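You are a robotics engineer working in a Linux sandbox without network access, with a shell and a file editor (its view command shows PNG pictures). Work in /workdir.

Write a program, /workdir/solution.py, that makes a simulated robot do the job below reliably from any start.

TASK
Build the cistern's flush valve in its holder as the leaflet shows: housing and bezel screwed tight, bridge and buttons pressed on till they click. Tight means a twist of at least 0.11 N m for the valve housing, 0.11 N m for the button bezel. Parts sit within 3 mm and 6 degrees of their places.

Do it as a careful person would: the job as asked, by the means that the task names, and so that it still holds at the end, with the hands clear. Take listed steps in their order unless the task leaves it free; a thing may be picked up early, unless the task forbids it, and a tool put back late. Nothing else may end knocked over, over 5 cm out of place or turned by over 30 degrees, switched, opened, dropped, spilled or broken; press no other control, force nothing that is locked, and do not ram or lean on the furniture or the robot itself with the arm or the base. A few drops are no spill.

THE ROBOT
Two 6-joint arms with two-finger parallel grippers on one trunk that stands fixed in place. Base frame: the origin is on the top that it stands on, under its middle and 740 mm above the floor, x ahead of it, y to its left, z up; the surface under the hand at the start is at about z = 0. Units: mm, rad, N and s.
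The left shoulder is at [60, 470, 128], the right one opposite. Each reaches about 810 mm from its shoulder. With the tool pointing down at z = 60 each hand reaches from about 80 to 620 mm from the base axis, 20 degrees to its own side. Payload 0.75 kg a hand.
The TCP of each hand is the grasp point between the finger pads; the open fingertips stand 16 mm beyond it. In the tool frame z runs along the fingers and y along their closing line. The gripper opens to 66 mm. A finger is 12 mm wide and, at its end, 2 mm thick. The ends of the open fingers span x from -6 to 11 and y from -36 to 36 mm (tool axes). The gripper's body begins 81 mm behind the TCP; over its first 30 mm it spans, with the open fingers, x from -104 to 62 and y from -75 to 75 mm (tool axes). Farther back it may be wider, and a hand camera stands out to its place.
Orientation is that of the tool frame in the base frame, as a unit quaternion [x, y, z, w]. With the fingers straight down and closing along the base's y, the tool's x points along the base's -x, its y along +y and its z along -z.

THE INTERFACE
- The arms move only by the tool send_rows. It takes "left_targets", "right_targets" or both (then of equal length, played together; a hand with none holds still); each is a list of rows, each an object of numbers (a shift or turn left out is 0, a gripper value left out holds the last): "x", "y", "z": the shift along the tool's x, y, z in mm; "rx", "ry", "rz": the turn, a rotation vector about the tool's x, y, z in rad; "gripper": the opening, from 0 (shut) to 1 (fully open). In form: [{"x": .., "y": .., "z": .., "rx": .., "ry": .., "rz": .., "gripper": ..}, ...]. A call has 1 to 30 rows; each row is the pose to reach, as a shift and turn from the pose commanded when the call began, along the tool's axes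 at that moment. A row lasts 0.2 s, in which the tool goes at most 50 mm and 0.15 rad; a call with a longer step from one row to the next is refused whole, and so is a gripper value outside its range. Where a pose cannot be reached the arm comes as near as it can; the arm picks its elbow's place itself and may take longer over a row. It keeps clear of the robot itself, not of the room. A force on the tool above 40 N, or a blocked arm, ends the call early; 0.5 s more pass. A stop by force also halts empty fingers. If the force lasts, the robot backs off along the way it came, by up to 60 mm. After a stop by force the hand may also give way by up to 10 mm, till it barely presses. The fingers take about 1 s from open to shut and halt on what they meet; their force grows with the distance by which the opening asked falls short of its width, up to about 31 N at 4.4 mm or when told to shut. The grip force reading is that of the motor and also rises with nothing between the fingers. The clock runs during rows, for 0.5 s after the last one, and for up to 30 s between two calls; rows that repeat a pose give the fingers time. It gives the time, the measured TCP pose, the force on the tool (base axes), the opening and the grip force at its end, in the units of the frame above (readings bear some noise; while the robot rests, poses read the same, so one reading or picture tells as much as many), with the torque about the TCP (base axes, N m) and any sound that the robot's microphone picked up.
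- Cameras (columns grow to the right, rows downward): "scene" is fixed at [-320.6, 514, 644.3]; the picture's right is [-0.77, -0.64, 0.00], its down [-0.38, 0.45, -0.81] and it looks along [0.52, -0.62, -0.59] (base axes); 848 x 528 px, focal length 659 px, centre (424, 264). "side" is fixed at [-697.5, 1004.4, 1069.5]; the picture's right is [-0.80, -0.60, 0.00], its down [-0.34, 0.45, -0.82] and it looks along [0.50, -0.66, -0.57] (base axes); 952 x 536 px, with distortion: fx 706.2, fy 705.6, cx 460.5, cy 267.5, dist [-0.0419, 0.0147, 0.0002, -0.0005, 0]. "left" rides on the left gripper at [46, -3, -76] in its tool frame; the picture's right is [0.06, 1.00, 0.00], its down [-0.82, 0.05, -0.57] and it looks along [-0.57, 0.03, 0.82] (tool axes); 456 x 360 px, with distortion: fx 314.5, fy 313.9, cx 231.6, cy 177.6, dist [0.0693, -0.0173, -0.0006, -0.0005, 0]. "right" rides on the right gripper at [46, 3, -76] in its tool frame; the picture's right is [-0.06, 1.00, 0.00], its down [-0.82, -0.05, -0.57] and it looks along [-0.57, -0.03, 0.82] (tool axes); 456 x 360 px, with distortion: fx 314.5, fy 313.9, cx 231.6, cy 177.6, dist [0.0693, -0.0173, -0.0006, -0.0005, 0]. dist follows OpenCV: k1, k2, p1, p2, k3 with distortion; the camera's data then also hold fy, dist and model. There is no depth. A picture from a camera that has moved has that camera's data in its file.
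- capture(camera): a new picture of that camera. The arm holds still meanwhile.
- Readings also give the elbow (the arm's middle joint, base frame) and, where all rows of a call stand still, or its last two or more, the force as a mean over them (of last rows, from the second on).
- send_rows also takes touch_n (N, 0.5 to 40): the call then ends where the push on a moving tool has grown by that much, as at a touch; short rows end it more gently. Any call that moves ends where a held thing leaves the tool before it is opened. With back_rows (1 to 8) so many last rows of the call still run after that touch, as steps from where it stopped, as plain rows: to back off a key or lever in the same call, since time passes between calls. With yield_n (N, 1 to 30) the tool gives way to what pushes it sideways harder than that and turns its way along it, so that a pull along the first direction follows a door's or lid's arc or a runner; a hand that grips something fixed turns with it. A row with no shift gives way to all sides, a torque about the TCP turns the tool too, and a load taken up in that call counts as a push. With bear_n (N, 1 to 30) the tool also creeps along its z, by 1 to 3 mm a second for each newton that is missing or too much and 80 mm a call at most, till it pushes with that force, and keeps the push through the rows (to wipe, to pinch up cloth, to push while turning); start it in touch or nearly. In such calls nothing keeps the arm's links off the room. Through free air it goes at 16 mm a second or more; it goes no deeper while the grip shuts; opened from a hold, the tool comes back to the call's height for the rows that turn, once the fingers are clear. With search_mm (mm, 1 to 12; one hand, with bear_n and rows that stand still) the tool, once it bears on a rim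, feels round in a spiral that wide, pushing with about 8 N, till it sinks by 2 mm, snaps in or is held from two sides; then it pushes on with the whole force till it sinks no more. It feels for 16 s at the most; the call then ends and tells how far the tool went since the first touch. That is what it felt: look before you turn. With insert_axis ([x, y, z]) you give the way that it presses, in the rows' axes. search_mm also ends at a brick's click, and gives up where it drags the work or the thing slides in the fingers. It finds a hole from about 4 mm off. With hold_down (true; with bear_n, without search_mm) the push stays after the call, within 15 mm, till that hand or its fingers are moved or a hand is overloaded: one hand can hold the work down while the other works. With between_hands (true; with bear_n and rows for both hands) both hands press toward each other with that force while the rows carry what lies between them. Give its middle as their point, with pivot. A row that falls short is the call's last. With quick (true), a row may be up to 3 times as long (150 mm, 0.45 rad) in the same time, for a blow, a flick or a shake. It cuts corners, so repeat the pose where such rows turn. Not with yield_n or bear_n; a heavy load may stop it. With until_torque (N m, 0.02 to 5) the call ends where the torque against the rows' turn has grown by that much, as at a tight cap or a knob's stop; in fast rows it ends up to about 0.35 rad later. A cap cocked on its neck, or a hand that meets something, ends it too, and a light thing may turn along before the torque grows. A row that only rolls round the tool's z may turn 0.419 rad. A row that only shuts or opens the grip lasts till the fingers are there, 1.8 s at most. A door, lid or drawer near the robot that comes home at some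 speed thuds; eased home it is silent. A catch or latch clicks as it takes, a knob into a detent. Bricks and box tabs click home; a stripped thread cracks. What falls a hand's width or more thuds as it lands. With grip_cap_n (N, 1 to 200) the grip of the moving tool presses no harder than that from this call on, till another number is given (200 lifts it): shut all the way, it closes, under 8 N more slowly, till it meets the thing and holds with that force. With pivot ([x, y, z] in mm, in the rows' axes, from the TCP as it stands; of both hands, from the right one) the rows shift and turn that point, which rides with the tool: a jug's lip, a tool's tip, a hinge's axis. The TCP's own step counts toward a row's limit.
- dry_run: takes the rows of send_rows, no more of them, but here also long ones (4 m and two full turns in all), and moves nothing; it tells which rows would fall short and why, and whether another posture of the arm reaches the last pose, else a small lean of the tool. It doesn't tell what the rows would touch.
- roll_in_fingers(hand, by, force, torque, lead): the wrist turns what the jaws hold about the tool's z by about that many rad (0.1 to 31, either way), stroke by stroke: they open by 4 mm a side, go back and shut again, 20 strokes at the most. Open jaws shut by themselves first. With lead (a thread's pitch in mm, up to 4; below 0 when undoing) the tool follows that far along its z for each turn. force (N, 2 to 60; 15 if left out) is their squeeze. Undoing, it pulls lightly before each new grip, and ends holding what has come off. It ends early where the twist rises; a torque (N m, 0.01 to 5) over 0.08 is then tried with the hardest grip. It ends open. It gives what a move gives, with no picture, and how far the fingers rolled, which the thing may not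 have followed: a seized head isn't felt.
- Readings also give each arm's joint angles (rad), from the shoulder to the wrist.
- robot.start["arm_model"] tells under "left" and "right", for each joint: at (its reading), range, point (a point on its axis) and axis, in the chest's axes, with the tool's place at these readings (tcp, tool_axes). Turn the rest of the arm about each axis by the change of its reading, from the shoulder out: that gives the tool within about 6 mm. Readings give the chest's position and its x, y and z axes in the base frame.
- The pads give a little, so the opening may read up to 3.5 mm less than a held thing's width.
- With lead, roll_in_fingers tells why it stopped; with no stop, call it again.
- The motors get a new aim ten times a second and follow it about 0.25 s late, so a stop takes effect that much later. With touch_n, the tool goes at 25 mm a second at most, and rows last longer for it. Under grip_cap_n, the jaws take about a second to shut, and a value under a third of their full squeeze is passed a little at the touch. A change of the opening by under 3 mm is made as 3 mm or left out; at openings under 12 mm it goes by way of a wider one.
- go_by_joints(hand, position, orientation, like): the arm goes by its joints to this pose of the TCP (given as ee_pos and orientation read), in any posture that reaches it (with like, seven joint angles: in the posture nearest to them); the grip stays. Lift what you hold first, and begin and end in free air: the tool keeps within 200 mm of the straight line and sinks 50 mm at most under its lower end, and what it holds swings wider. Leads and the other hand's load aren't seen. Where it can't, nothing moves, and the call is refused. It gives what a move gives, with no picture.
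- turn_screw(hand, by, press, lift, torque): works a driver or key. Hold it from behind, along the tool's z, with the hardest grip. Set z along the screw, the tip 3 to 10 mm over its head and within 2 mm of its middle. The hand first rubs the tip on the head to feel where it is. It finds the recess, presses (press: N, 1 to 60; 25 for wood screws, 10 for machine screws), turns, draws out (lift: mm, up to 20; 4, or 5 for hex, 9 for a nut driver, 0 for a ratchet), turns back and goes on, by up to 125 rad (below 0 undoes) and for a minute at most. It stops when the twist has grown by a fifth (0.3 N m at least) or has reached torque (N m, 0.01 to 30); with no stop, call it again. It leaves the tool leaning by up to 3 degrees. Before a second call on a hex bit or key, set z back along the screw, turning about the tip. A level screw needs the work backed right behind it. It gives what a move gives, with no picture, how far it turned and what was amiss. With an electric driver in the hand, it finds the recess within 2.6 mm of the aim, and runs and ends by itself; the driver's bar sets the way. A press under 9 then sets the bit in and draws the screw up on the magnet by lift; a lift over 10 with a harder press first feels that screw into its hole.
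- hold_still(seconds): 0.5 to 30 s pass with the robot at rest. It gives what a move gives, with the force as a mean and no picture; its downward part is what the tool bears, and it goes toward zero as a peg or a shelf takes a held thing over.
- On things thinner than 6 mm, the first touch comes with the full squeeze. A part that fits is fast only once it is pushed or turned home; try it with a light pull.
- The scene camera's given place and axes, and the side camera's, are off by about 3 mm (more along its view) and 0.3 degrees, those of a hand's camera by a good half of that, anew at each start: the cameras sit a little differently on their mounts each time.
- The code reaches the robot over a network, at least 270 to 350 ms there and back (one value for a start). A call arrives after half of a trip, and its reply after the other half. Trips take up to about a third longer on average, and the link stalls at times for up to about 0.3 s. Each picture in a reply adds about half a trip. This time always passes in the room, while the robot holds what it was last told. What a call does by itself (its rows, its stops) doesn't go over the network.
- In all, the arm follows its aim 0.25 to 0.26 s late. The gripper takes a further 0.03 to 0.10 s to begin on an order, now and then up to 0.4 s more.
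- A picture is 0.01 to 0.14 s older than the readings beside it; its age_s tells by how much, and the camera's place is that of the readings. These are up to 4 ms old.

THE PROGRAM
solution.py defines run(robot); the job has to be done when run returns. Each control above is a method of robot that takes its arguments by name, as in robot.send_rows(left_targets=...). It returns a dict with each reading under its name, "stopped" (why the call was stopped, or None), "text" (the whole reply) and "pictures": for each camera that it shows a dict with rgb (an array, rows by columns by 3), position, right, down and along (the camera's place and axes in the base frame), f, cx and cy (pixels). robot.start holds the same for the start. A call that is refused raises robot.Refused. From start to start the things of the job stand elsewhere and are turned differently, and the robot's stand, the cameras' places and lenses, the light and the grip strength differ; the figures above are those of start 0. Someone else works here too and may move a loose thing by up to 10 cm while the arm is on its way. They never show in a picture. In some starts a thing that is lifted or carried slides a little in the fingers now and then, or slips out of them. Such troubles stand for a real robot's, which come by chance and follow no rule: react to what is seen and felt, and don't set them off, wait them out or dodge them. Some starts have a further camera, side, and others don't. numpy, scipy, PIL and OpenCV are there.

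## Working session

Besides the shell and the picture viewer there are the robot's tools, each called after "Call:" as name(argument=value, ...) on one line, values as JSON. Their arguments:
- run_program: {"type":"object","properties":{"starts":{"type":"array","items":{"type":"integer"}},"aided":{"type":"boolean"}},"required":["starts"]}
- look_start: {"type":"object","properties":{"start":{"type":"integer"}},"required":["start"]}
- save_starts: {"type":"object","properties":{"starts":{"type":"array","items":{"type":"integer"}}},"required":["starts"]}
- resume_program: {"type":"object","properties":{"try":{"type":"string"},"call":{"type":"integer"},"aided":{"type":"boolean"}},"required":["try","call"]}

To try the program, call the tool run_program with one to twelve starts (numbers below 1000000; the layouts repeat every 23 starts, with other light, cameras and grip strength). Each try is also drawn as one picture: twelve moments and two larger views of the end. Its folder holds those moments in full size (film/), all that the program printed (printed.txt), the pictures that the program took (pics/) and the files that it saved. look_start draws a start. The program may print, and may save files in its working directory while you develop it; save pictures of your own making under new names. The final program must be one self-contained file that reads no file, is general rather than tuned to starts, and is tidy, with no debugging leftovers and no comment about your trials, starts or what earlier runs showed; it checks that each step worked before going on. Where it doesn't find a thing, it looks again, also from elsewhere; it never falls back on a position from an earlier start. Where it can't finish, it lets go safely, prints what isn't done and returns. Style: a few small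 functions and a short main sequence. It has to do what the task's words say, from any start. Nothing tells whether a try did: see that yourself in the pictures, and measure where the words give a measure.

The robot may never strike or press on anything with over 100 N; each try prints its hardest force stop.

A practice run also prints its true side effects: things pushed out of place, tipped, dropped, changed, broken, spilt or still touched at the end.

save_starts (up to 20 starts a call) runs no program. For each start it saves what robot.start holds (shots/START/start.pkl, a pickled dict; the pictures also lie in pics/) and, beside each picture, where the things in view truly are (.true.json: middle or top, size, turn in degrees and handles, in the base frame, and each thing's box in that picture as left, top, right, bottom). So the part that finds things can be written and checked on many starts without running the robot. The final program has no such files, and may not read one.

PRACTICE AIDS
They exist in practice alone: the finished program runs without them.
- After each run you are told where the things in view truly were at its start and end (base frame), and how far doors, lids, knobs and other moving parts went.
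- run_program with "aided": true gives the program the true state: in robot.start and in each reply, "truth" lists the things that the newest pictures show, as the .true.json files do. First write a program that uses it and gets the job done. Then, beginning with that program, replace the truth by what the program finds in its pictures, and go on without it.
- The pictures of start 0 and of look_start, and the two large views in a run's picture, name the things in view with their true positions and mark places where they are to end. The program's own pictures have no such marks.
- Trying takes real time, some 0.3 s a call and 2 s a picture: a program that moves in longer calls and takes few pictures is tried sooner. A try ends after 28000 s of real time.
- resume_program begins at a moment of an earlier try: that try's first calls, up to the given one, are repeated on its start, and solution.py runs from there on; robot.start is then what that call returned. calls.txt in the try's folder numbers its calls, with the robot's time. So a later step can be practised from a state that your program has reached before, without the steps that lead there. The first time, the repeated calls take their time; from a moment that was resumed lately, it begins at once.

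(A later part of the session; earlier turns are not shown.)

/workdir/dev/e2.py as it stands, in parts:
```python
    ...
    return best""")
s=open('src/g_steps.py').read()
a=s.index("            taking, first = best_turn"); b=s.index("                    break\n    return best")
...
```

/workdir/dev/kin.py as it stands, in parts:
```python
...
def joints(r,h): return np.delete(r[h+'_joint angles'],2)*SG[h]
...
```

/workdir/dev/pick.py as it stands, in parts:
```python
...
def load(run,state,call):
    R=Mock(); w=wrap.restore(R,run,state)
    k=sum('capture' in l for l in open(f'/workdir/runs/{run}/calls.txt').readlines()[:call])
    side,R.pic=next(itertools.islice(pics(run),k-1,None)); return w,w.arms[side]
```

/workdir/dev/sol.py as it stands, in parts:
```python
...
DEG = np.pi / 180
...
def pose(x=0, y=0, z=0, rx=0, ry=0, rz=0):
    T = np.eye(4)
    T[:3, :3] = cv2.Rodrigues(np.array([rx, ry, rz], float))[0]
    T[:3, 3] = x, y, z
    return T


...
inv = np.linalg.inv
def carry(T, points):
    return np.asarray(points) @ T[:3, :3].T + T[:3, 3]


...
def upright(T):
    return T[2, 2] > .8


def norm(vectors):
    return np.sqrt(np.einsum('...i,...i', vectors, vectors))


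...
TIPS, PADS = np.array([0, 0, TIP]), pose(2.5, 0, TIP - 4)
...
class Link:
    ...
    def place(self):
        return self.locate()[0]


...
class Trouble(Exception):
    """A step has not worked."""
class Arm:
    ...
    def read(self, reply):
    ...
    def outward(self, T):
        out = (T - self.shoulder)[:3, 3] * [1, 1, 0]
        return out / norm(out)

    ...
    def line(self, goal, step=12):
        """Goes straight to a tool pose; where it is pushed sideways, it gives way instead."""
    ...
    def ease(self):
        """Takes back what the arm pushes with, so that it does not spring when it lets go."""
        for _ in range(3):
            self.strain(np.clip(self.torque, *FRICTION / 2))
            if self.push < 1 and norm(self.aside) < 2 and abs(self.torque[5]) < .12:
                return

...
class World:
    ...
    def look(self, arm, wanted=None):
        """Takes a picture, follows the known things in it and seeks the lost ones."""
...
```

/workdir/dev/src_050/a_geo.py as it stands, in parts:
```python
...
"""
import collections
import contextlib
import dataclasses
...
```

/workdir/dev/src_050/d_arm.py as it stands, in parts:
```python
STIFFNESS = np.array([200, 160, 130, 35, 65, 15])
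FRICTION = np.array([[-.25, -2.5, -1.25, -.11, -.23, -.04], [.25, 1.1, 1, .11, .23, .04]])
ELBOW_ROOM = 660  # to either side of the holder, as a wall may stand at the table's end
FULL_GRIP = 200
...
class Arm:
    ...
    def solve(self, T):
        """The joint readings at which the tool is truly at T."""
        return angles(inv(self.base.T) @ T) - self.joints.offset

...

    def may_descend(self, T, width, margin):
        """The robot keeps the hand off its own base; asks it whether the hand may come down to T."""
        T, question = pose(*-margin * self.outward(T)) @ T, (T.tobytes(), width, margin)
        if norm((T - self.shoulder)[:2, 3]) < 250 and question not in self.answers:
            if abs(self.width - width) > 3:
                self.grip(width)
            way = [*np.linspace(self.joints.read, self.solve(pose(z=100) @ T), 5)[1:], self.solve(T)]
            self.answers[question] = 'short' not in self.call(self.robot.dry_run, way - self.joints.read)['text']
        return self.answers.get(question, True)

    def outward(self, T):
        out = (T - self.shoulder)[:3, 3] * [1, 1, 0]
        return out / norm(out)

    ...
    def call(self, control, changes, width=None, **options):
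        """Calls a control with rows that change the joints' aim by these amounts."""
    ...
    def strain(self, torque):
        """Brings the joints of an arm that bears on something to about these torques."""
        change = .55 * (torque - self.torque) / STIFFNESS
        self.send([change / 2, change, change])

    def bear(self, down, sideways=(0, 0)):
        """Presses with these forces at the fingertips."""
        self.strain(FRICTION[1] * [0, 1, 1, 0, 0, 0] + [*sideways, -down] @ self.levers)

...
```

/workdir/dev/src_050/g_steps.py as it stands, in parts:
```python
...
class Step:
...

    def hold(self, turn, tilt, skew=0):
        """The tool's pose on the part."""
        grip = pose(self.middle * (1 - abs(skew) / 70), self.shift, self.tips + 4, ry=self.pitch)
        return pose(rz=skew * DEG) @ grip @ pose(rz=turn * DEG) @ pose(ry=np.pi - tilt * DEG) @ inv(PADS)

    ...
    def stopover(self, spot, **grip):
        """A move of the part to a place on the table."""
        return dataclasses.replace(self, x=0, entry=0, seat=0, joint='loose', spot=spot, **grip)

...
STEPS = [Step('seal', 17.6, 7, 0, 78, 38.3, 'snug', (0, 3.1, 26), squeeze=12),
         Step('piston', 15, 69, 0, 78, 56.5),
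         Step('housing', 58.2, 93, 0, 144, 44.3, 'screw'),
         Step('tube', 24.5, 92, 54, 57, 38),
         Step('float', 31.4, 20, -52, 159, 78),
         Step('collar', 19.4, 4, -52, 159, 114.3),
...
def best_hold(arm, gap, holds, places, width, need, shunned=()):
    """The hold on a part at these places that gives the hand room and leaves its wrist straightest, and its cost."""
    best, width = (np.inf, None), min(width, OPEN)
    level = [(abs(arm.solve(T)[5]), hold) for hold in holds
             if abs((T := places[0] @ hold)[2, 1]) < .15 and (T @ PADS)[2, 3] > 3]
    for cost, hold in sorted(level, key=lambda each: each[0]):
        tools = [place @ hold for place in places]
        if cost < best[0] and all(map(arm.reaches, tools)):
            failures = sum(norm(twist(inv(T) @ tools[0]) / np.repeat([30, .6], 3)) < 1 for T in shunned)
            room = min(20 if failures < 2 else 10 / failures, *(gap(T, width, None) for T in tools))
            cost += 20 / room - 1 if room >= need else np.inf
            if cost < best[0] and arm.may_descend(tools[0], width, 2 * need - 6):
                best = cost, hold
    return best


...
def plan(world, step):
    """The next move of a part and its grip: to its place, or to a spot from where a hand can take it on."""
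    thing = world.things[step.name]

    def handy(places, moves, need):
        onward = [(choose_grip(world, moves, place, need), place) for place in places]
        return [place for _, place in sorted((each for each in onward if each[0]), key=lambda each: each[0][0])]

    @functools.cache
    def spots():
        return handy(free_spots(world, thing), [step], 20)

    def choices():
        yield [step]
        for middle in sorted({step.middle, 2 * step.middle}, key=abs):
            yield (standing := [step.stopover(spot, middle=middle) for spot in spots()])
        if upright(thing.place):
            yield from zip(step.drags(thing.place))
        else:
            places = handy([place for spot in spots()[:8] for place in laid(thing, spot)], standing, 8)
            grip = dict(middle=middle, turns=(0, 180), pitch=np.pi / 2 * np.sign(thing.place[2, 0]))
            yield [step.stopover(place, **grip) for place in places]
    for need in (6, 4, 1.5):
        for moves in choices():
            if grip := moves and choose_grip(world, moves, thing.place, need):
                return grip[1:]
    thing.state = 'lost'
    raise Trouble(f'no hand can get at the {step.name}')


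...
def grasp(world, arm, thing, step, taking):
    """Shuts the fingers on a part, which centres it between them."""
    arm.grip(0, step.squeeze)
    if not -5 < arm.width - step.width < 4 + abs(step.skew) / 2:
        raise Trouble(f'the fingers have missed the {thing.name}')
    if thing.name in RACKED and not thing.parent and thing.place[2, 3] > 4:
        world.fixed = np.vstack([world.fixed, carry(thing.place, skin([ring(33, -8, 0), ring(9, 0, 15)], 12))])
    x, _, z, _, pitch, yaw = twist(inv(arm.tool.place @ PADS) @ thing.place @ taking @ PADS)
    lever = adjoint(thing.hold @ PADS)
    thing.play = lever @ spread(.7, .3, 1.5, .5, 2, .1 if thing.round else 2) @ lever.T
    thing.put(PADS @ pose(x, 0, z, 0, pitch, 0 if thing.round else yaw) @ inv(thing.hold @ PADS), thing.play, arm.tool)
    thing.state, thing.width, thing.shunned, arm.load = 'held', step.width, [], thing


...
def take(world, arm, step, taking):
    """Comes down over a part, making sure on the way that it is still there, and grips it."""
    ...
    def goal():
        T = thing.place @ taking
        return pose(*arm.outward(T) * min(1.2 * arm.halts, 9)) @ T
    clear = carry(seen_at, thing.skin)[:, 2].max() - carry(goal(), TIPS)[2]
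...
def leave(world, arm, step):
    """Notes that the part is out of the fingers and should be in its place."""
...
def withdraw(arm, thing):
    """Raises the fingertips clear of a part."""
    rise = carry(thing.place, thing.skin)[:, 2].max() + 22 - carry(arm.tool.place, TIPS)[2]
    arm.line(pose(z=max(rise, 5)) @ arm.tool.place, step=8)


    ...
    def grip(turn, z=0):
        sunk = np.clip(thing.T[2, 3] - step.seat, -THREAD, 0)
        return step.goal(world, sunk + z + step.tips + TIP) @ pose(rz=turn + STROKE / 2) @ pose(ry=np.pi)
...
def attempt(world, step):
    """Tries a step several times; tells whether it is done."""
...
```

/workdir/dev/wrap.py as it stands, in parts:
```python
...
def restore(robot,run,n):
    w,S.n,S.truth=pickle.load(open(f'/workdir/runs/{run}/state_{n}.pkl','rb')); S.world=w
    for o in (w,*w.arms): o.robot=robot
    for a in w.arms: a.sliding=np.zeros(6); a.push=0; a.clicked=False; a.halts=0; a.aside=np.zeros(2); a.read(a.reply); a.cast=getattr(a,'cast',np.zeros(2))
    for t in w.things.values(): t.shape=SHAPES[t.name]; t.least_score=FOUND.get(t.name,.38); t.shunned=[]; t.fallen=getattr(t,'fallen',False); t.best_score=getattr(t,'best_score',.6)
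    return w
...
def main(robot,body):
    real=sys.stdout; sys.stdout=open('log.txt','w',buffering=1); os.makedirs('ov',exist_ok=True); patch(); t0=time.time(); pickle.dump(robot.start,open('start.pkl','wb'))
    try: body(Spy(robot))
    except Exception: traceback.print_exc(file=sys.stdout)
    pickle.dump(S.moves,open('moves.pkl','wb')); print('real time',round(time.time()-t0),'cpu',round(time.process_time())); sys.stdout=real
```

Call:
resume_program(try="052_start276", call=599, aided=true)

```text
start 276: the program ran to its end; ended at 1150 s after 78 calls; force stops 0; side effects: none; picture: runs/055_start276/film.png
truly, at the start (base frame, mm): rubber seal middle [89.0, 183.0, 9.0], turned -86.0 degrees; valve piston middle [-16.0, 140.0, 44.0], turned -103.0 degrees; overflow tube middle [170.0, -242.0, 63.0], turned -90.0 degrees; float middle [198.0, 109.0, 18.0], turned -89.0 degrees; stop collar middle [167.0, 282.0, 7.0], turned -62.0 degrees; push rod middle [170.0, -152.0, 30.0], turned -90.0 degrees; push rod middle [170.0, -192.0, 30.0], turned -90.0 degrees; valve housing middle [76.0, 263.0, 55.0], turned -92.0 degrees; valve bridge middle [71.0, -193.0, 17.0], turned -82.0 degrees; button bezel middle [244.0, -350.0, 22.0], turned -86.0 degrees; large flush button middle [-42.0, -236.0, 11.0], turned -56.0 degrees; small flush button middle [163.0, -386.0, 11.0], turned -129.0 degrees; leaflet middle [451.0, 127.0, 133.0], turned -74.0 degrees; valve outlet middle [130.0, -5.0, 81.0], turned -90.0 degrees
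truly, at the end (base frame, mm): rubber seal middle [130.0, -1.0, 47.0], turned -37.0 degrees; valve piston middle [131.0, -1.0, 100.0], turned -62.0 degrees; overflow tube middle [128.0, -55.0, 93.0], turned -63.0 degrees; float middle [134.0, 51.0, 96.0], turned -109.0 degrees; stop collar middle [134.0, 51.0, 121.0], turned -96.0 degrees; push rod middle [130.0, -11.0, 174.0], turned -81.0 degrees; valve housing middle [131.0, -1.0, 93.0], turned -89.0 degrees; valve bridge middle [130.0, -6.0, 157.0], turned -93.0 degrees; button bezel middle [131.0, -1.0, 184.0], turned -22.0 degrees; large flush button middle [-42.0, -236.0, 11.0], turned -56.0 degrees; small flush button middle [153.0, -400.0, 9.0], turned -136.0 degrees; valve outlet middle [130.0, -6.0, 81.0], turned -93.0 degrees; leaflet middle [451.0, 127.0, 133.0], turned -74.0 degrees
```

```bash
cd /workdir && cp dev/final_050.py solution.py; grep -A3 -E '> grasp|Trace' runs/055_start276/log.txt | cut -c1-200
```

```text
 > grasp small button #609 t=1046
    mv 610 r 3 tip[-11.3 -0.1 14.0] F [0 1 2] M0.00 w 39.2 {'grip_cap_n': 5}
    mv 611 r 10 part[391.8 48.5 0.0 0.0 0.3 -35.0] F [1 2 3] M0.01 w 39.2 
 look 612 r small button held 0.82 [392.5 48.4 0.5 -1.0 0.9 -35.0] grip[0.4 0.1 0.9 -0.1 -1.0] true[383 52] z[0 22] tilt 1 yaw -36   
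--
 > grasp small button #626 t=1071
    mv 627 r 3 tip[-12.1 0.3 14.2] F [0 1 1] M-0.08 w 39.1 {'grip_cap_n': 5}
    mv 628 r 10 part[392.2 48.7 0.3 0.1 0.1 -35.1] F [0 2 1] M-0.05 w 39.1 
 look 629 r small button held 0.85 [391.8 48.7 0.5 0.2 0.1 -34.8] grip[-0.9 0.1 0.6 -0.1 0.4] true[383 53] z[0 22] tilt 0 yaw -35   
--
 > grasp small button #643 t=1096
    mv 644 r 3 tip[-12.8 0.4 12.9] F [0 1 -2] M-0.03 w 38.5 {'grip_cap_n': 5}
    mv 645 r 10 part[392.2 49.2 0.4 -0.0 0.1 -34.6] F [1 1 -1] M-0.05 w 38.5 
 look 646 r small button held 0.86 [392.5 49.6 0.5 0.2 -0.1 -34.4] grip[-0.9 0.0 1.5 -0.2 0.5] true[383 53] z[0 22] tilt 0 yaw -35   
--
 > grasp small button #659 t=1119
    mv 660 r 3 tip[-14.1 -0.7 14.1] F [1 1 -2] M-0.00 w 38.0 {'grip_cap_n': 5}
    mv 661 r 10 part[391.8 48.8 0.4 -0.1 -0.0 -34.3] F [1 1 -0] M0.02 w 38.0 
 look 662 r small button held 0.83 [391.8 49.1 0.4 0.0 -0.3 -34.6] grip[-0.7 0.1 0.4 0.1 0.4] true[383 53] z[0 22] tilt 0 yaw -35   
--
 > grasp small button #676 t=1144
    mv 677 r 3 tip[-15.4 -0.2 13.6] F [0 1 -2] M-0.00 w 0.0 {'grip_cap_n': 5}
   TROUBLE in grasp the fingers have missed the small button
   TROUBLE in take the fingers have missed the small button
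Traceback (most recent call last):
  File "/workdir/dev/wrap.py", line 95, in main
    try: body(Spy(robot))
         ~~~~^^^^^^^^^^^^
```

```bash
cd /workdir/dev && python3 - <<'E'
import re
def sub(f,a,b):
    s=open(f).read(); assert s.count(a)==1,(a,s.count(a)); open(f,'w').write(s.replace(a,b))
g='src/g_steps.py'
sub(g,'''    def hold(self, turn, tilt, skew=0):''','''    def slack(self, hold):
        """How much farther off the part's axis the fingertips may be before they would squeeze it away."""
        if self.dragged or self.pitch:
            return 9
        return 6 + self.width / 6 - norm((hold @ PADS @ pose(z=4))[:2, 3])

    def hold(self, turn, tilt, skew=0):''')
sub(g,'''sorted({step.middle, 2 * step.middle}, key=abs)''','''sorted({step.middle, 10 * np.sign(step.middle)}, key=abs)''')
sub(g,'''for need in (6, 4, 1.5):''','''for need in (6, 5, 4, 3, 1.5):''')
sub(g,'''min(1.2 * arm.halts, 9)) @ T''','''min(1.2 * arm.halts, step.slack(taking) - 1)) @ T''')
sub(g,'''            return 9
''','''            return 10
''')
sub(g,'''    arm.grip(0, step.squeeze)
    if not -5''','''    if step.slack(inv(thing.place) @ arm.tool.place) < 0:
        raise Trouble(f'the fingers do not get round the {thing.name}')
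    arm.grip(0, step.squeeze)
    if not -5''')
E
sh mk.sh; diff sol.py final_050.py
cd /workdir; for f in runs/04[4-9]*/log.txt runs/052*/log.txt; do grep -A1 -E '> grasp ' $f | grep -v '^--' | paste - - | sed "s|^|$(dirname $f | sed 's/runs.//')|"; done | python3 -c "
import sys,re,collections,numpy as np
R=collections.defaultdict(list)
for l in sys.stdin:
    m=re.search(r'grasp (.*) #.*tip\[(\S+) (\S+) (\S+)\].* w (\S+)',l)
    if m: R[m[1]].append((round(float(np.hypot(float(m[2]),float(m[3]))),1),float(m[5]),l.split()[0]))
for k,v in R.items(): print(k,len(v),sorted(v)[::-1][:4])
"
```

```text
965,970d964
<     def slack(self, hold):
<         """How much farther off the part's axis the fingertips may be before they would squeeze it away."""
<         if self.dragged or self.pitch:
<             return 10
<         return 6 + self.width / 6 - norm((hold @ PADS @ pose(z=4))[:2, 3])
< 
1082c1076
<         for middle in sorted({step.middle, 10 * np.sign(step.middle)}, key=abs):
---
>         for middle in sorted({step.middle, 2 * step.middle}, key=abs):
1090c1084
<     for need in (6, 5, 4, 3, 1.5):
---
>     for need in (6, 4, 1.5):
1131,1132d1124
<     if step.slack(inv(thing.place) @ arm.tool.place) < 0:
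<         raise Trouble(f'the fingers do not get round the {thing.name}')
1163c1155
<         return pose(*arm.outward(T) * min(1.2 * arm.halts, step.slack(taking) - 1)) @ T
---
>         return pose(*arm.outward(T) * min(1.2 * arm.halts, 9)) @ T
piston 49 [(5.1, 14.6, '045_start218'), (4.6, 14.6, '045_start218'), (4.5, 14.8, '045_start218'), (4.5, 14.6, '045_start218')]
tube 40 [(7.4, 23.3, '045_start215'), (4.9, 0.0, '045_start217'), (4.5, 23.4, '045_start217'), (4.0, 20.2, '045_start217')]
float 36 [(4.6, 28.8, '045_start216'), (4.6, 28.6, '044_start212'), (2.8, 29.3, '049_start232'), (2.7, 28.6, '044_start213')]
small button 60 [(17.9, 16.2, '049_start245'), (16.7, 16.1, '047_start222'), (12.9, 16.3, '048_start226'), (12.8, 16.8, '049_start232')]
collar 34 [(2.8, 17.6, '044_start213'), (2.2, 17.8, '048_start226'), (2.1, 18.7, '052_start276'), (1.7, 18.4, '048_start238')]
first rod 33 [(2.0, 11.6, '049_start232'), (1.6, 11.7, '048_start226'), (1.6, 11.5, '048_start236'), (1.6, 11.5, '044_start213')]
seal 35 [(2.5, 17.4, '049_start246'), (2.1, 16.2, '049_start248'), (2.0, 17.3, '045_start217'), (1.9, 16.4, '048_start234')]
housing 38 [(3.8, 56.8, '045_start216'), (1.6, 56.8, '048_start236'), (1.5, 56.7, '048_start239'), (1.4, 56.8, '049_start243')]
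bridge 32 [(3.4, 49.0, '048_start240'), (3.0, 48.5, '048_start240'), (2.1, 48.5, '048_start236'), (1.7, 49.0, '048_start238')]
second rod 38 [(1.9, 11.5, '045_start216'), (1.8, 11.6, '049_start243'), (1.8, 11.5, '045_start216'), (1.6, 11.6, '049_start244')]
bezel 30 [(1.8, 52.6, '048_start234'), (1.6, 51.9, '048_start226'), (1.4, 52.9, '048_start242'), (1.3, 53.0, '049_start252')]
large button 29 [(7.5, 40.2, '049_start248'), (7.2, 40.3, '048_start237'), (7.2, 40.3, '048_start237'), (7.1, 40.3, '049_start250')]
```

```bash
cd /workdir/dev && python3 - <<'E'
def sub(f,a,b):
    s=open(f).read(); assert s.count(a)==1,(a,s.count(a)); open(f,'w').write(s.replace(a,b))
g='src/g_steps.py'
sub(g,'''    def slack(self, hold):
        """How much farther off the part's axis the fingertips may be before they would squeeze it away."""
        if self.dragged or self.pitch:
            return 10
        return 6 + self.width / 6 - norm((hold @ PADS @ pose(z=4))[:2, 3])
''','''    def slack(self, place, tool):
        """How much farther off a standing part's axis the fingertips may be before they would squeeze it away."""
        off = norm(carry(inv(place) @ tool @ PADS, [0, 0, 4])[:2])
        return 6 + self.width / 6 - off if upright(place) and not self.dragged else np.inf
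''')
sub(g,'step.slack(inv(thing.place) @ arm.tool.place)','step.slack(thing.place, arm.tool.place)')
sub(g,'min(1.2 * arm.halts, step.slack(taking) - 1)','min(1.2 * arm.halts, 9, step.slack(thing.place, T) - 1)')
E
sh mk.sh; cd /workdir; cat > dev/x3.sh <<'G'
# x3.sh inward turn : sets the small button nearer to the base, then runs the step
cat > /workdir/solution.py <<F
import sys; sys.path.insert(0,'/workdir/dev')
import wrap, sol
from sol import *
def body(robot):
    w=wrap.restore(robot,'052_start276',599); step=STEPS[10]; t=w.things[step.name]; arm=w.arms[1]; arm.answers={}
    def leaning(mv,tilt): return min((mv.hold(180,s*tilt) for s in (1,-1)),key=lambda h:(t.place@h)[:3,2]@arm.outward(t.place@h))
    if $1 or $2:
        mv=step.stopover(t.place@pose($1,rz=$2*DEG),middle=-12); t.hold=leaning(mv,32)
        sol.take(w,arm,mv,t.hold)
        for _ in range(3): arm.line(pose(z=1)@mv.spot@inv(t.T),step=3)
        arm.ease(); sol.leave(w,arm,mv); arm.grip(arm.width+5); arm.line(pose(*12*arm.outward(t.place)+[0,0,4])@arm.tool.place); sol.withdraw(arm,t); w.look(arm)
    if $3:
        plan0=sol.plan
        def once(w,step):
            sol.plan=plan0; mv=step.stopover(pose(70,-280,rz=-93*DEG),middle=-10); h=leaning(mv,$3); return mv,arm,h,h
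        sol.plan=once
    print('START'); print('DONE',sol.attempt(w,step))
def run(robot):
    wrap.main(robot, body)
F
G
sh dev/x3.sh 0 0 6
```

```text
(no output)
```

Call:
resume_program(try="052_start276", call=599, aided=true)

```text
start 276: the program ran to its end; ended at 1504 s after 750 calls; force stops 0; side effects: none; picture: runs/056_start276/film.png
truly, at the start (base frame, mm): rubber seal middle [89.0, 183.0, 9.0], turned -86.0 degrees; valve piston middle [-16.0, 140.0, 44.0], turned -103.0 degrees; overflow tube middle [170.0, -242.0, 63.0], turned -90.0 degrees; float middle [198.0, 109.0, 18.0], turned -89.0 degrees; stop collar middle [167.0, 282.0, 7.0], turned -62.0 degrees; push rod middle [170.0, -152.0, 30.0], turned -90.0 degrees; push rod middle [170.0, -192.0, 30.0], turned -90.0 degrees; valve housing middle [76.0, 263.0, 55.0], turned -92.0 degrees; valve bridge middle [71.0, -193.0, 17.0], turned -82.0 degrees; button bezel middle [244.0, -350.0, 22.0], turned -86.0 degrees; large flush button middle [-42.0, -236.0, 11.0], turned -56.0 degrees; small flush button middle [163.0, -386.0, 11.0], turned -129.0 degrees; leaflet middle [451.0, 127.0, 133.0], turned -74.0 degrees; valve outlet middle [130.0, -5.0, 81.0], turned -90.0 degrees
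truly, at the end (base frame, mm): rubber seal middle [130.0, 0.0, 47.0], turned -37.0 degrees; valve piston middle [131.0, -1.0, 100.0], turned -61.0 degrees; overflow tube middle [128.0, -54.0, 93.0], turned -63.0 degrees; float middle [134.0, 51.0, 96.0], turned -108.0 degrees; stop collar middle [134.0, 51.0, 121.0], turned -97.0 degrees; push rod middle [130.0, -11.0, 174.0], turned -81.0 degrees; push rod middle [131.0, 9.0, 174.0], turned -95.0 degrees; valve housing middle [131.0, -1.0, 93.0], turned -89.0 degrees; valve bridge middle [130.0, -6.0, 157.0], turned -93.0 degrees; button bezel middle [131.0, -1.0, 184.0], turned -22.0 degrees; large flush button middle [-42.0, -236.0, 11.0], turned -56.0 degrees; small flush button middle [131.0, 11.0, 207.0], turned -94.0 degrees; valve outlet middle [130.0, -6.0, 81.0], turned -93.0 degrees; leaflet middle [451.0, 127.0, 133.0], turned -74.0 degrees
```

```bash
cd /workdir && cat > dev/nb.sh <<'E'
awk '/^START/{p=1} p' /workdir/runs/$1*/log.txt | awk '/> take/{q=1} /> bring|> drag|> recover/{q=0} q&&/ mv | ! /||/chosen|Fitting|DONE|Error|> take/' | sed -E 's/ +/ /g; s/\{.grip_cap_n.: 200\}//; s/send_rows \{.*as far as the arm can.: .row [0-9, ]*\(row [0-9]*: the arm would meet//; s/ M[-0-9.]+ w/ w/' | cut -c1-120
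E
sh dev/nb.sh 056; sh dev/x3.sh 4 0 0
```

```text
 > take small button #599 t=0
 mv 600 l 5 tip[-415.0 -398.2 151.8] F [-1 3 -0] w 65.9 
 mv 601 r 24 tip[-8.1 -3.0 47.0] F [-1 0 0] w 65.9 
 mv 603 r 3 tip[-7.5 -3.2 46.3] F [-1 0 1] w 54.9 
 mv 604 r 4 tip[-10.0 -1.1 37.9] F [-1 0 0] w 54.9 
 mv 605 r 3 tip[-10.5 -0.3 28.9] F [-1 0 0] w 54.9 
 ! 607  the robot's body; short by 5.0 mm and 0.0 rad)"} None
 mv 607 r 3 tip[-10.3 -0.3 27.5] F [-1 0 -1] w 54.9 
 mv 608 r 3 tip[-11.9 0.1 29.2] F [0 1 -7] w 54.9 
 ! 609  the robot's body; short by 4.0 mm and 0.0 rad)"} None
 mv 609 r 3 tip[-10.5 0.9 25.6] F [-1 -0 -1] w 54.9 
 mv 610 r 3 tip[-11.7 -0.1 28.1] F [1 0 -8] w 54.9 
 ! 611  the robot's body; short by 6.0 mm and 0.0 rad)"} None
 mv 611 r 3 tip[-12.2 0.4 25.3] F [-1 0 0] w 54.9 
 mv 612 r 3 tip[-11.5 0.9 27.1] F [0 0 -10] w 54.9 
 ! 613  the robot's body; short by 4.0 mm and 0.017 rad)"} None
 mv 613 r 3 tip[-11.9 1.2 26.0] F [-0 0 -0] w 54.9 
 mv 614 r 3 tip[-12.3 0.5 27.6] F [0 1 -10] w 54.9 
 ! 615  the robot's body; short by 3.0 mm and 0.0 rad)"} None
 mv 615 r 4 tip[-10.9 0.1 25.3] F [-1 0 -1] w 54.9 
 mv 616 r 3 tip[-11.7 0.1 25.8] F [1 -0 -6] w 54.9 
 ! 617  the robot's body; short by 5.0 mm and 0.0 rad)"} None
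 mv 617 r 3 tip[-12.5 -0.4 23.5] F [-0 0 -0] w 54.9 
 mv 618 r 3 tip[-12.4 1.0 25.2] F [0 0 -10] w 54.9 
 ! 619  the robot's body; short by 6.0 mm and 0.017 rad)"} None
 mv 619 r 3 tip[-13.9 1.3 24.6] F [-1 -0 0] w 54.9 
 mv 620 r 3 tip[-11.4 0.9 26.7] F [0 0 -10] w 54.9 
 ! 621  the robot's body; short by 4.0 mm and 0.017 rad)"} None
 mv 621 r 3 tip[-11.6 0.9 25.9] F [-1 0 1] w 54.9 
Fitting the small button: the fingers do not get down to the small button.
 chosen [ 70. -280. 0. 0. -0. -93.2] ['right', (12, 180), (12, 180)] 40.8 -10 0 0
 > take small button #1266 t=1389
 mv 1267 l 3 tip[-414.8 -396.0 152.9] F [-0 5 1] w 65.9 
 mv 1268 r 3 tip[-8.6 -0.2 50.7] F [-0 0 -3] w 65.9 
 mv 1270 r 3 tip[-8.1 -0.5 50.9] F [-0 0 -3] w 54.9 
 mv 1271 r 3 tip[-7.2 -0.3 38.9] F [-0 1 0] w 54.9 
 mv 1272 r 3 tip[-8.0 0.5 30.0] F [-1 1 -1] w 54.9 
 mv 1274 r 3 tip[-8.7 -0.1 28.9] F [-0 -1 -3] w 54.9 
 ! 1275  the robot's body; short by 4.0 mm and 0.0 rad)"} None
 mv 1275 r 3 tip[-6.1 -0.7 24.8] F [-0 1 1] w 54.9 
 mv 1276 r 3 tip[-11.9 0.8 27.7] F [-0 -0 -3] w 54.9 
 mv 1277 r 3 tip[-8.6 -0.5 14.8] F [-0 1 -0] w 54.9 
 mv 1279 r 3 tip[-8.6 -0.5 14.8] F [0 1 -2] w 40.0 
 chosen None ['right', (0, 180), (0, 180)]
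 > take small button #1303 t=1433
 mv 1304 l 5 tip[-455.4 11.5 253.3] F [1 -4 -6] w 65.9 
 mv 1305 r 3 tip[-4.3 1.8 51.4] F [-0 -1 -1] w 65.9 
 mv 1307 r 3 tip[-2.1 2.7 51.1] F [0 -0 -2] w 58.9 
 mv 1308 r 4 tip[-3.2 -1.2 38.9] F [-0 -1 -0] w 58.9 
 mv 1309 r 3 tip[-5.1 -1.6 29.1] F [-0 -1 1] w 58.9 
 mv 1311 r 3 tip[-4.4 -0.6 28.6] F [-0 -1 1] w 58.9 
 mv 1312 r 3 tip[-4.8 -0.2 17.2] F [-1 -1 -1] w 58.9 
 mv 1313 r 3 tip[-5.1 0.8 14.8] F [-0 -1 -1] w 58.9 
 mv 1315 r 3 tip[-5.0 0.7 14.9] F [-0 0 0] w 40.0 
DONE True
```

Call:
resume_program(try="052_start276", call=599, aided=true)

```text
start 276: the program ran to its end; ended at 1611 s after 909 calls; force stops 0; side effects: none; picture: runs/057_start276/film.png
truly, at the start (base frame, mm): rubber seal middle [89.0, 183.0, 9.0], turned -86.0 degrees; valve piston middle [-16.0, 140.0, 44.0], turned -103.0 degrees; overflow tube middle [170.0, -242.0, 63.0], turned -90.0 degrees; float middle [198.0, 109.0, 18.0], turned -89.0 degrees; stop collar middle [167.0, 282.0, 7.0], turned -62.0 degrees; push rod middle [170.0, -152.0, 30.0], turned -90.0 degrees; push rod middle [170.0, -192.0, 30.0], turned -90.0 degrees; valve housing middle [76.0, 263.0, 55.0], turned -92.0 degrees; valve bridge middle [71.0, -193.0, 17.0], turned -82.0 degrees; button bezel middle [244.0, -350.0, 22.0], turned -86.0 degrees; large flush button middle [-42.0, -236.0, 11.0], turned -56.0 degrees; small flush button middle [163.0, -386.0, 11.0], turned -129.0 degrees; leaflet middle [451.0, 127.0, 133.0], turned -74.0 degrees; valve outlet middle [130.0, -5.0, 81.0], turned -90.0 degrees
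truly, at the end (base frame, mm): rubber seal middle [130.0, -1.0, 47.0], turned -37.0 degrees; valve piston middle [131.0, -1.0, 100.0], turned -62.0 degrees; overflow tube middle [128.0, -55.0, 93.0], turned -63.0 degrees; float middle [134.0, 50.0, 96.0], turned -108.0 degrees; stop collar middle [134.0, 51.0, 121.0], turned -96.0 degrees; push rod middle [130.0, -11.0, 174.0], turned -81.0 degrees; push rod middle [131.0, 9.0, 174.0], turned -95.0 degrees; valve housing middle [131.0, -1.0, 93.0], turned -89.0 degrees; valve bridge middle [130.0, -6.0, 157.0], turned -93.0 degrees; button bezel middle [131.0, -1.0, 184.0], turned -22.0 degrees; large flush button middle [-42.0, -236.0, 11.0], turned -56.0 degrees; small flush button middle [131.0, 11.0, 207.0], turned -95.0 degrees; valve outlet middle [130.0, -7.0, 81.0], turned -93.0 degrees; leaflet middle [451.0, 127.0, 133.0], turned -74.0 degrees
```

```bash
cd /workdir && cp dev/final_050.py solution.py; grep -B1 '^START' runs/057*/log.txt | cut -c1-150; sh dev/nb.sh 057 | head -90
```

```text
 look 619 r small button loose 0.79 [395.9 45.7 0.2 0.0 0.0 -35.5] true[388 50] z[0 22] tilt 0 yaw -36   
START
 chosen [ 70. -280. 0. 0. -0. -93.2] ['right', (12, 180), (12, 180)] 40.8 -10 0 0
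 > take small button #1412 t=1475
 ! 1413  the robot's body; short by 6.0 mm and 0.122 rad)"} None
 mv 1413 r 5 tip[-9.5 -0.5 50.2] F [0 1 -1] w 66.1 
 mv 1415 r 3 tip[-9.7 -0.3 50.1] F [0 0 -2] w 55.1 
 ! 1416  the robot's body; short by 6.0 mm and 0.052 rad)"} None
 mv 1416 r 4 tip[-9.7 -0.3 50.1] F [0 0 -1] w 55.1 
 mv 1417 r 4 tip[-13.0 0.0 53.2] F [-0 0 0] w 55.1 
 mv 1418 r 4 tip[-11.8 -1.2 41.6] F [0 0 0] w 55.1 
 mv 1419 r 3 tip[-12.4 0.2 29.8] F [-1 1 -1] w 55.1 
 mv 1421 r 3 tip[-11.3 1.9 22.6] F [0 0 1] w 55.1 
 ! 1422  the robot's body; short by 5.0 mm and 0.0 rad)"} None
 mv 1422 r 3 tip[-11.3 1.9 22.6] F [-0 0 -1] w 55.1 
 mv 1423 r 3 tip[-12.3 1.3 24.4] F [-0 -1 -12] w 55.1 
 ! 1424  the robot's body; short by 5.0 mm and 0.0 rad)"} None
 mv 1424 r 3 tip[-10.9 0.9 21.4] F [0 0 0] w 55.1 
 mv 1425 r 3 tip[-13.0 1.6 23.7] F [-1 -0 -9] w 55.1 
 ! 1426  the robot's body; short by 4.0 mm and 0.0 rad)"} None
 mv 1426 r 3 tip[-11.3 0.9 20.5] F [0 1 0] w 55.1 
 mv 1427 r 3 tip[-10.6 -0.7 22.5] F [0 -1 -11] w 55.1 
 ! 1428  the robot's body; short by 6.0 mm and 0.017 rad)"} None
 mv 1428 r 3 tip[-11.5 -0.3 20.5] F [-0 1 -2] w 55.1 
 mv 1429 r 3 tip[-12.5 1.2 22.8] F [1 -1 -11] w 55.1 
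 ! 1430  the robot's body; short by 4.0 mm and 0.017 rad)"} None
 mv 1430 r 3 tip[-12.5 1.5 22.0] F [-0 1 -1] w 55.1 
 mv 1431 r 3 tip[-13.2 0.9 23.4] F [0 -0 -4] w 55.1 
 ! 1432  the robot's body; short by 3.0 mm and 0.0 rad)"} None
 mv 1432 r 3 tip[-11.6 0.9 20.5] F [-0 1 1] w 55.1 
 mv 1433 r 3 tip[-12.1 1.0 21.6] F [0 0 -9] w 55.1 
 ! 1434  the robot's body; short by 4.0 mm and 0.0 rad)"} None
 mv 1434 r 3 tip[-12.0 0.6 19.6] F [-0 0 -1] w 55.1 
 mv 1435 r 3 tip[-14.1 0.4 21.4] F [1 -0 -3] w 55.1 
 ! 1436  the robot's body; short by 6.0 mm and 0.0 rad)"} None
 mv 1436 r 3 tip[-12.1 -0.1 18.4] F [-0 0 -3] w 55.1 
 mv 1438 r 3 tip[-12.1 -0.0 18.4] F [0 1 0] w 38.9 
 chosen None ['right', (0, 180), (0, 180)]
 > take small button #1462 t=1538
 mv 1463 l 6 tip[-453.6 12.6 253.4] F [1 -4 -6] w 65.9 
 mv 1464 r 3 tip[-3.0 -0.9 49.2] F [-0 -1 -2] w 65.5 
 mv 1466 r 3 tip[-2.9 -0.4 49.4] F [0 -1 -1] w 58.7 
 mv 1467 r 4 tip[-4.1 -0.6 37.9] F [-1 -0 -1] w 58.7 
 mv 1468 r 3 tip[-5.3 -0.2 30.5] F [-0 -1 0] w 58.7 
 mv 1469 r 3 tip[-4.8 -0.1 28.1] F [-0 -1 -3] w 58.7 
 mv 1471 r 3 tip[-4.1 1.8 16.0] F [-0 -1 -1] w 58.7 
 mv 1472 r 3 tip[-4.7 1.2 13.6] F [-0 -1 0] w 58.7 
 mv 1474 r 3 tip[-3.7 0.4 12.4] F [-1 -1 2] w 40.0 
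DONE True
```

```bash
cd /workdir/dev && python3 - <<'E'
def sub(f,a,b):
    s=open(f).read(); assert s.count(a)==1,(a,s.count(a)); open(f,'w').write(s.replace(a,b))
g='src/d_arm.py'
sub(g,'''ELBOW_ROOM = 660''','''SINKING = FRICTION[1] * [0, 1, 1, 0, 0, 0]  # the joints' torques on the way down
ELBOW_ROOM = 660''')
sub(g,'''self.strain(FRICTION[1] * [0, 1, 1, 0, 0, 0] + ''','''self.strain(SINKING + ''')
sub(g,'''            self.answers[question] = 'short' not in self.call(self.robot.dry_run, way - self.joints.read)['text']
''','''            changes = way - self.joints.read + (SINKING - self.torque) / STIFFNESS
            self.answers[question] = 'short' not in self.call(self.robot.dry_run, changes)['text']
''')
E
sh mk.sh; cd /workdir; cat > solution.py <<'F'
import sys; sys.path.insert(0,'/workdir/dev')
import wrap, sol
from sol import *
def body(robot):
    w=wrap.restore(robot,'052_start276',599); step=STEPS[10]; t=w.things[step.name]; arm=w.arms[1]; arm.answers={}
    print('RES torque',arm.torque)
    for dz in (0,-4):
        out=[]
        for tilt in (4,8,12,16,20,24,32):
            mv=step.stopover(pose(),middle=-10)
            Ts=[pose(z=dz)@t.place@mv.hold(180,s*tilt) for s in (1,-1)]
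            T=min(Ts,key=lambda T:T[:3,2]@arm.outward(T))
            lo,hi=-16,16
            for _ in range(6):
                m=(lo+hi)/2
                if arm.may_descend(T,54.8,m): lo=m
                else: hi=m
            out.append((tilt,lo))
        print('RES',dz,out,arm.torque)
def run(robot):
    wrap.main(robot, body)
F
```

```text
(no output)
```

Call:
resume_program(try="052_start276", call=599, aided=true)

```text
start 276: the program ran to its end; ended at 1065 s after 85 calls; force stops 0; side effects: none; picture: runs/058_start276/film.png
truly, at the start (base frame, mm): rubber seal middle [89.0, 183.0, 9.0], turned -86.0 degrees; valve piston middle [-16.0, 140.0, 44.0], turned -103.0 degrees; overflow tube middle [170.0, -242.0, 63.0], turned -90.0 degrees; float middle [198.0, 109.0, 18.0], turned -89.0 degrees; stop collar middle [167.0, 282.0, 7.0], turned -62.0 degrees; push rod middle [170.0, -152.0, 30.0], turned -90.0 degrees; push rod middle [170.0, -192.0, 30.0], turned -90.0 degrees; valve housing middle [76.0, 263.0, 55.0], turned -92.0 degrees; valve bridge middle [71.0, -193.0, 17.0], turned -82.0 degrees; button bezel middle [244.0, -350.0, 22.0], turned -86.0 degrees; large flush button middle [-42.0, -236.0, 11.0], turned -56.0 degrees; small flush button middle [163.0, -386.0, 11.0], turned -129.0 degrees; leaflet middle [451.0, 127.0, 133.0], turned -74.0 degrees; valve outlet middle [130.0, -5.0, 81.0], turned -90.0 degrees
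truly, at the end (base frame, mm): rubber seal middle [130.0, -1.0, 47.0], turned -37.0 degrees; valve piston middle [131.0, -1.0, 100.0], turned -62.0 degrees; overflow tube middle [128.0, -55.0, 93.0], turned -63.0 degrees; float middle [134.0, 51.0, 96.0], turned -109.0 degrees; stop collar middle [134.0, 51.0, 121.0], turned -96.0 degrees; push rod middle [130.0, -11.0, 174.0], turned -81.0 degrees; push rod middle [131.0, 9.0, 174.0], turned -95.0 degrees; valve housing middle [131.0, -1.0, 93.0], turned -89.0 degrees; valve bridge middle [130.0, -6.0, 157.0], turned -93.0 degrees; button bezel middle [131.0, -1.0, 184.0], turned -22.0 degrees; large flush button middle [-42.0, -236.0, 11.0], turned -56.0 degrees; small flush button middle [163.0, -386.0, 11.0], turned -129.0 degrees; valve outlet middle [130.0, -6.0, 81.0], turned -93.0 degrees; leaflet middle [451.0, 127.0, 133.0], turned -74.0 degrees
```

```bash
cd /workdir && cp dev/final_050.py solution.py; grep -E 'RES|Error|Trace' runs/058_start276/log.txt; cd dev; python3 - <<'E'
import pickle,glob,re,numpy as np
# torques of the planning arm's joints at the moments of planning
T=[]
for d in sorted(glob.glob('../runs/04[89]*')):
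    mv=pickle.load(open(d+'/moves.pkl','rb'))
    for n in re.findall(r'> plan (?:small|large|bezel|bridge).*#(\d+)',open(d+'/log.txt').read()):
        m=[x for x in mv if x[0]<=int(n) and x[1]=='right']
        T.append(m[-1][6])
print(np.percentile(T,[10,50,90],axis=0).round(2))
E
```

```text
RES torque [ 0.1  1.9 -0.8 -0.1  0.2  0. ]
RES 0 [(4, -9.5), (8, -4.5), (12, -2.0), (16, -2.0), (20, -2.0), (24, -2.0), (32, -1.5)] [-0.3  1.4 -0.9  0.1  0.2 -0.1]
RES -4 [(4, -10.0), (8, -5.5), (12, -2.0), (16, -2.0), (20, -2.0), (24, -2.0), (32, -1.5)] [-0.3  1.4 -0.9  0.1  0.2 -0.1]
[[-0.28 -1.83 -1.55 -0.1  -0.28 -0.04]
 [-0.06  0.31 -1.    0.02  0.24 -0.  ]
 [ 0.23  1.83  1.15  0.1   0.33  0.05]]
```

```bash
cd /workdir/dev && python3 - <<'E'
def sub(f,a,b):
    s=open(f).read(); assert s.count(a)==1,(a,s.count(a)); open(f,'w').write(s.replace(a,b))
g='src/d_arm.py'
s=open(g).read(); i=s.index('    def may_descend'); j=s.index('    def outward')
open(g,'w').write(s[:i]+'''    def may_descend(self, T, width):
        """The robot keeps the hand off its own base; asks it whether the hand may come down to T."""
        if abs(self.width - width) > 3:
            self.grip(width)
        way = [*np.linspace(self.joints.read, self.solve(pose(z=100) @ T), 5)[1:], self.solve(T)]
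        changes = way - self.joints.read + (SINKING - self.torque) / STIFFNESS
        return 'short' not in self.call(self.robot.dry_run, changes)['text']

    def kept_out(self, T, width):
        """By how many millimetres the hand has to stay farther from the arm's base than T."""
        def free(out):
            return self.may_descend(pose(*out * self.outward(T)) @ T, width)
        question = T.tobytes(), width
        if norm((T - self.shoulder)[:2, 3]) < 250 and question not in self.answers:
            self.answers[question] = 0 if free(0) else bisect.bisect(range(9), False, key=free) if free(9) else np.inf
        return self.answers.get(question, 0)

'''+s[j:])
sub('src/a_geo.py','import collections\n','import bisect\nimport collections\n')
g='src/g_steps.py'
sub(g,'for need in (6, 5, 4, 3, 1.5):','for need in (6, 4, 1.5):')
sub(g,'''            if cost < best[0] and arm.may_descend(tools[0], width, 2 * need - 6):
                best = cost, hold
''','''            out = arm.kept_out(tools[0], width) if cost < best[0] else np.inf
            if out <= 12 - 2 * need and cost + 2 * out < best[0]:
                best = cost + 2 * out, hold
''')
E
sh mk.sh; awk 'length>120' sol.py; cd /workdir; sh dev/x3.sh 0 0 0
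```

```text
(no output)
```

Call:
resume_program(try="052_start276", call=599, aided=true)

```text
start 276: the program ran to its end; ended at 1843 s after 1460 calls; force stops 0; side effects: none; picture: runs/059_start276/film.png
truly, at the start (base frame, mm): rubber seal middle [89.0, 183.0, 9.0], turned -86.0 degrees; valve piston middle [-16.0, 140.0, 44.0], turned -103.0 degrees; overflow tube middle [170.0, -242.0, 63.0], turned -90.0 degrees; float middle [198.0, 109.0, 18.0], turned -89.0 degrees; stop collar middle [167.0, 282.0, 7.0], turned -62.0 degrees; push rod middle [170.0, -152.0, 30.0], turned -90.0 degrees; push rod middle [170.0, -192.0, 30.0], turned -90.0 degrees; valve housing middle [76.0, 263.0, 55.0], turned -92.0 degrees; valve bridge middle [71.0, -193.0, 17.0], turned -82.0 degrees; button bezel middle [244.0, -350.0, 22.0], turned -86.0 degrees; large flush button middle [-42.0, -236.0, 11.0], turned -56.0 degrees; small flush button middle [163.0, -386.0, 11.0], turned -129.0 degrees; leaflet middle [451.0, 127.0, 133.0], turned -74.0 degrees; valve outlet middle [130.0, -5.0, 81.0], turned -90.0 degrees
truly, at the end (base frame, mm): rubber seal middle [130.0, -1.0, 47.0], turned -37.0 degrees; valve piston middle [131.0, -1.0, 100.0], turned -61.0 degrees; overflow tube middle [128.0, -55.0, 93.0], turned -63.0 degrees; float middle [134.0, 50.0, 96.0], turned -108.0 degrees; stop collar middle [133.0, 51.0, 121.0], turned -96.0 degrees; push rod middle [130.0, -11.0, 174.0], turned -81.0 degrees; push rod middle [131.0, 9.0, 174.0], turned -95.0 degrees; valve housing middle [131.0, -1.0, 93.0], turned -89.0 degrees; valve bridge middle [130.0, -6.0, 157.0], turned -93.0 degrees; button bezel middle [131.0, -1.0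, 184.0], turned -22.0 degrees; large flush button middle [-42.0, -236.0, 11.0], turned -56.0 degrees; small flush button middle [131.0, 11.0, 207.0], turned -91.0 degrees; valve outlet middle [130.0, -7.0, 81.0], turned -93.0 degrees; leaflet middle [451.0, 127.0, 133.0], turned -74.0 degrees
```

```bash
cd /workdir; sh dev/nb.sh 059 | head -16; sh dev/x3.sh 4 0 0
```

```text
Fitting the small button: no hand can get at the small button.
 chosen [ 163.7 -396.8 0. -0. -0. -128.4] ['right', (24, -55), (24, -90)] 17.3 -12 35 13
 > take small button #1968 t=1713
 mv 1969 l 12 tip[-413.7 -396.9 151.7] F [-0 4 1] w 65.9 
 mv 1970 r 29 tip[-14.6 9.7 52.7] F [2 -1 4] w 65.9 
 mv 1972 r 3 tip[-14.2 9.4 52.1] F [3 0 1] w 43.9 
 ! 1973  the robot's body; short by 5.0 mm and 0.017 rad)"} None
 mv 1973 r 4 tip[-14.2 9.4 52.1] F [3 0 1] w 43.9 
 mv 1974 r 3 tip[-14.2 9.4 52.1] F [3 0 1] w 43.9 
 mv 1975 r 4 tip[-13.4 8.7 40.7] F [1 -1 -1] w 43.9 
 ! 1976  the robot's body; short by 5.0 mm and 0.0 rad)"} None
 mv 1976 r 4 tip[-13.4 8.7 40.7] F [1 -0 1] w 43.9 
 mv 1977 r 3 tip[-13.2 7.3 40.3] F [2 -0 0] w 43.9 
 ! 1978  the robot's body; short by 4.0 mm and 0.0 rad)"} None
 mv 1978 r 3 tip[-13.4 7.3 39.9] F [2 0 -1] w 43.9 
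 mv 1979 r 3 tip[-16.8 7.3 42.2] F [-1 0 -9] w 43.9 
```

Call:
resume_program(try="052_start276", call=599, aided=true)

```text
start 276: the program ran to its end; ended at 1521 s after 762 calls; force stops 0; side effects: none; picture: runs/060_start276/film.png
truly, at the start (base frame, mm): rubber seal middle [89.0, 183.0, 9.0], turned -86.0 degrees; valve piston middle [-16.0, 140.0, 44.0], turned -103.0 degrees; overflow tube middle [170.0, -242.0, 63.0], turned -90.0 degrees; float middle [198.0, 109.0, 18.0], turned -89.0 degrees; stop collar middle [167.0, 282.0, 7.0], turned -62.0 degrees; push rod middle [170.0, -152.0, 30.0], turned -90.0 degrees; push rod middle [170.0, -192.0, 30.0], turned -90.0 degrees; valve housing middle [76.0, 263.0, 55.0], turned -92.0 degrees; valve bridge middle [71.0, -193.0, 17.0], turned -82.0 degrees; button bezel middle [244.0, -350.0, 22.0], turned -86.0 degrees; large flush button middle [-42.0, -236.0, 11.0], turned -56.0 degrees; small flush button middle [163.0, -386.0, 11.0], turned -129.0 degrees; leaflet middle [451.0, 127.0, 133.0], turned -74.0 degrees; valve outlet middle [130.0, -5.0, 81.0], turned -90.0 degrees
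truly, at the end (base frame, mm): rubber seal middle [130.0, -1.0, 47.0], turned -37.0 degrees; valve piston middle [131.0, -1.0, 100.0], turned -62.0 degrees; overflow tube middle [128.0, -55.0, 93.0], turned -63.0 degrees; float middle [134.0, 50.0, 96.0], turned -108.0 degrees; stop collar middle [134.0, 51.0, 121.0], turned -96.0 degrees; push rod middle [130.0, -11.0, 174.0], turned -81.0 degrees; push rod middle [131.0, 9.0, 174.0], turned -100.0 degrees; valve housing middle [131.0, -1.0, 93.0], turned -89.0 degrees; valve bridge middle [130.0, -6.0, 157.0], turned -93.0 degrees; button bezel middle [131.0, -1.0, 184.0], turned -22.0 degrees; large flush button middle [-42.0, -236.0, 11.0], turned -56.0 degrees; small flush button middle [131.0, 11.0, 207.0], turned -94.0 degrees; valve outlet middle [130.0, -6.0, 81.0], turned -93.0 degrees; leaflet middle [451.0, 127.0, 133.0], turned -74.0 degrees
```

```bash
cd /workdir && cp dev/final_050.py solution.py; grep -B1 '^START' runs/060*/log.txt | cut -c1-150; sh dev/nb.sh 060 | head -50
```

```text
 look 618 r small button loose 0.76 [394.1 48.3 0.2 -0.0 0.1 -35.0] true[385 52] z[0 22] tilt 0 yaw -36   
START
 chosen [ 162.8 -398.6 0.5 0. 0.1 -128.3] ['right', (24, -55), (24, -90)] 17.3 -12 35 13
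 > take small button #1262 t=1376
 ! 1263 send_rows {} stopped in row 7 (right hand): the arm was blocked (arm near the robot's body); the commanded pose 
 mv 1263 r 24 tip[-17.1 2.9 46.2] F [-1 0 -2] w 66.1 
Fitting the small button: the right arm was stopped: stopped in row 7 (right hand): the arm was blocked (arm near the ro
 chosen [ 162.8 -398.6 0.5 0. 0.1 -128.3] ['right', (24, -55), (24, -90)] 17.3 -12 35 13
 > take small button #1269 t=1389
 mv 1270 l 3 tip[-416.8 -398.2 156.0] F [-1 5 0] w 65.9 
 ! 1271  the robot's body; short by 2.0 mm and 0.122 rad)"} None
 mv 1271 r 20 tip[-12.0 3.4 70.2] F [1 1 1] w 66.1 
 mv 1273 r 3 tip[-12.3 3.1 70.9] F [1 2 1] w 43.9 
 ! 1274  the robot's body; short by 2.0 mm and 0.07 rad)"} None
 mv 1274 r 15 tip[-14.0 3.0 71.1] F [1 1 2] w 43.9 
 ! 1275  the robot's body; short by 1.0 mm and 0.07 rad)"} None
 mv 1275 r 14 tip[-13.7 3.7 72.5] F [1 1 2] w 43.9 
 ! 1276  the robot's body; short by 1.0 mm and 0.122 rad)"} None
 mv 1276 r 11 tip[-15.8 6.6 75.1] F [1 -0 -0] w 43.9 
 ! 1277  the robot's body; short by 1.0 mm and 0.087 rad)"} None
 mv 1277 r 7 tip[-16.4 6.3 75.2] F [1 0 -2] w 43.9 
 ! 1278  the robot's body; short by 0.0 mm and 0.07 rad)"} None
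 mv 1278 r 6 tip[-16.4 6.3 75.2] F [2 0 0] w 43.9 
 mv 1279 r 6 tip[-18.4 10.2 77.7] F [-1 -0 -5] w 43.9 
 mv 1280 r 5 tip[-17.8 8.0 66.9] F [1 -1 0] w 43.9 
 mv 1281 r 4 tip[-17.7 9.2 55.9] F [1 -0 1] w 43.9 
 mv 1282 r 4 tip[-18.8 8.1 44.5] F [1 -0 -1] w 43.9 
 mv 1283 r 3 tip[-17.1 8.1 34.6] F [1 -1 -1] w 43.9 
 mv 1284 r 3 tip[-19.4 7.9 27.8] F [1 -1 -0] w 43.9 
 mv 1286 r 3 tip[-17.1 8.2 26.8] F [2 1 -2] w 43.9 
 mv 1287 r 3 tip[-16.8 7.0 16.2] F [1 -1 -1] w 43.9 
 mv 1288 r 3 tip[-17.8 7.8 13.8] F [2 -0 -0] w 43.9 
 mv 1290 r 3 tip[-17.8 7.8 13.7] F [2 1 0] w 14.0 
 chosen None ['right', (0, 180), (0, 180)]
 > take small button #1316 t=1440
 mv 1317 l 5 tip[-488.6 -82.2 254.1] F [1 -4 -6] w 65.9 
 mv 1318 r 17 tip[-1.4 -1.8 48.1] F [-1 -1 -0] w 66.1 
 mv 1320 r 3 tip[-0.0 -7.3 48.2] F [0 1 -3] w 59.0 
 mv 1321 r 4 tip[-5.0 -1.9 36.9] F [-1 -1 -2] w 59.0 
 mv 1322 r 3 tip[-3.5 -0.3 29.5] F [0 1 -1] w 59.0 
 mv 1324 r 3 tip[-4.7 0.4 29.8] F [-1 -1 -4] w 59.0 
 mv 1325 r 3 tip[-3.5 0.2 18.3] F [-0 -1 0] w 59.0 
 mv 1326 r 3 tip[-5.0 0.1 13.2] F [-0 -1 -0] w 59.0 
 mv 1328 r 3 tip[-4.2 -0.6 12.2] F [-0 -0 -2] w 40.0 
DONE True
```

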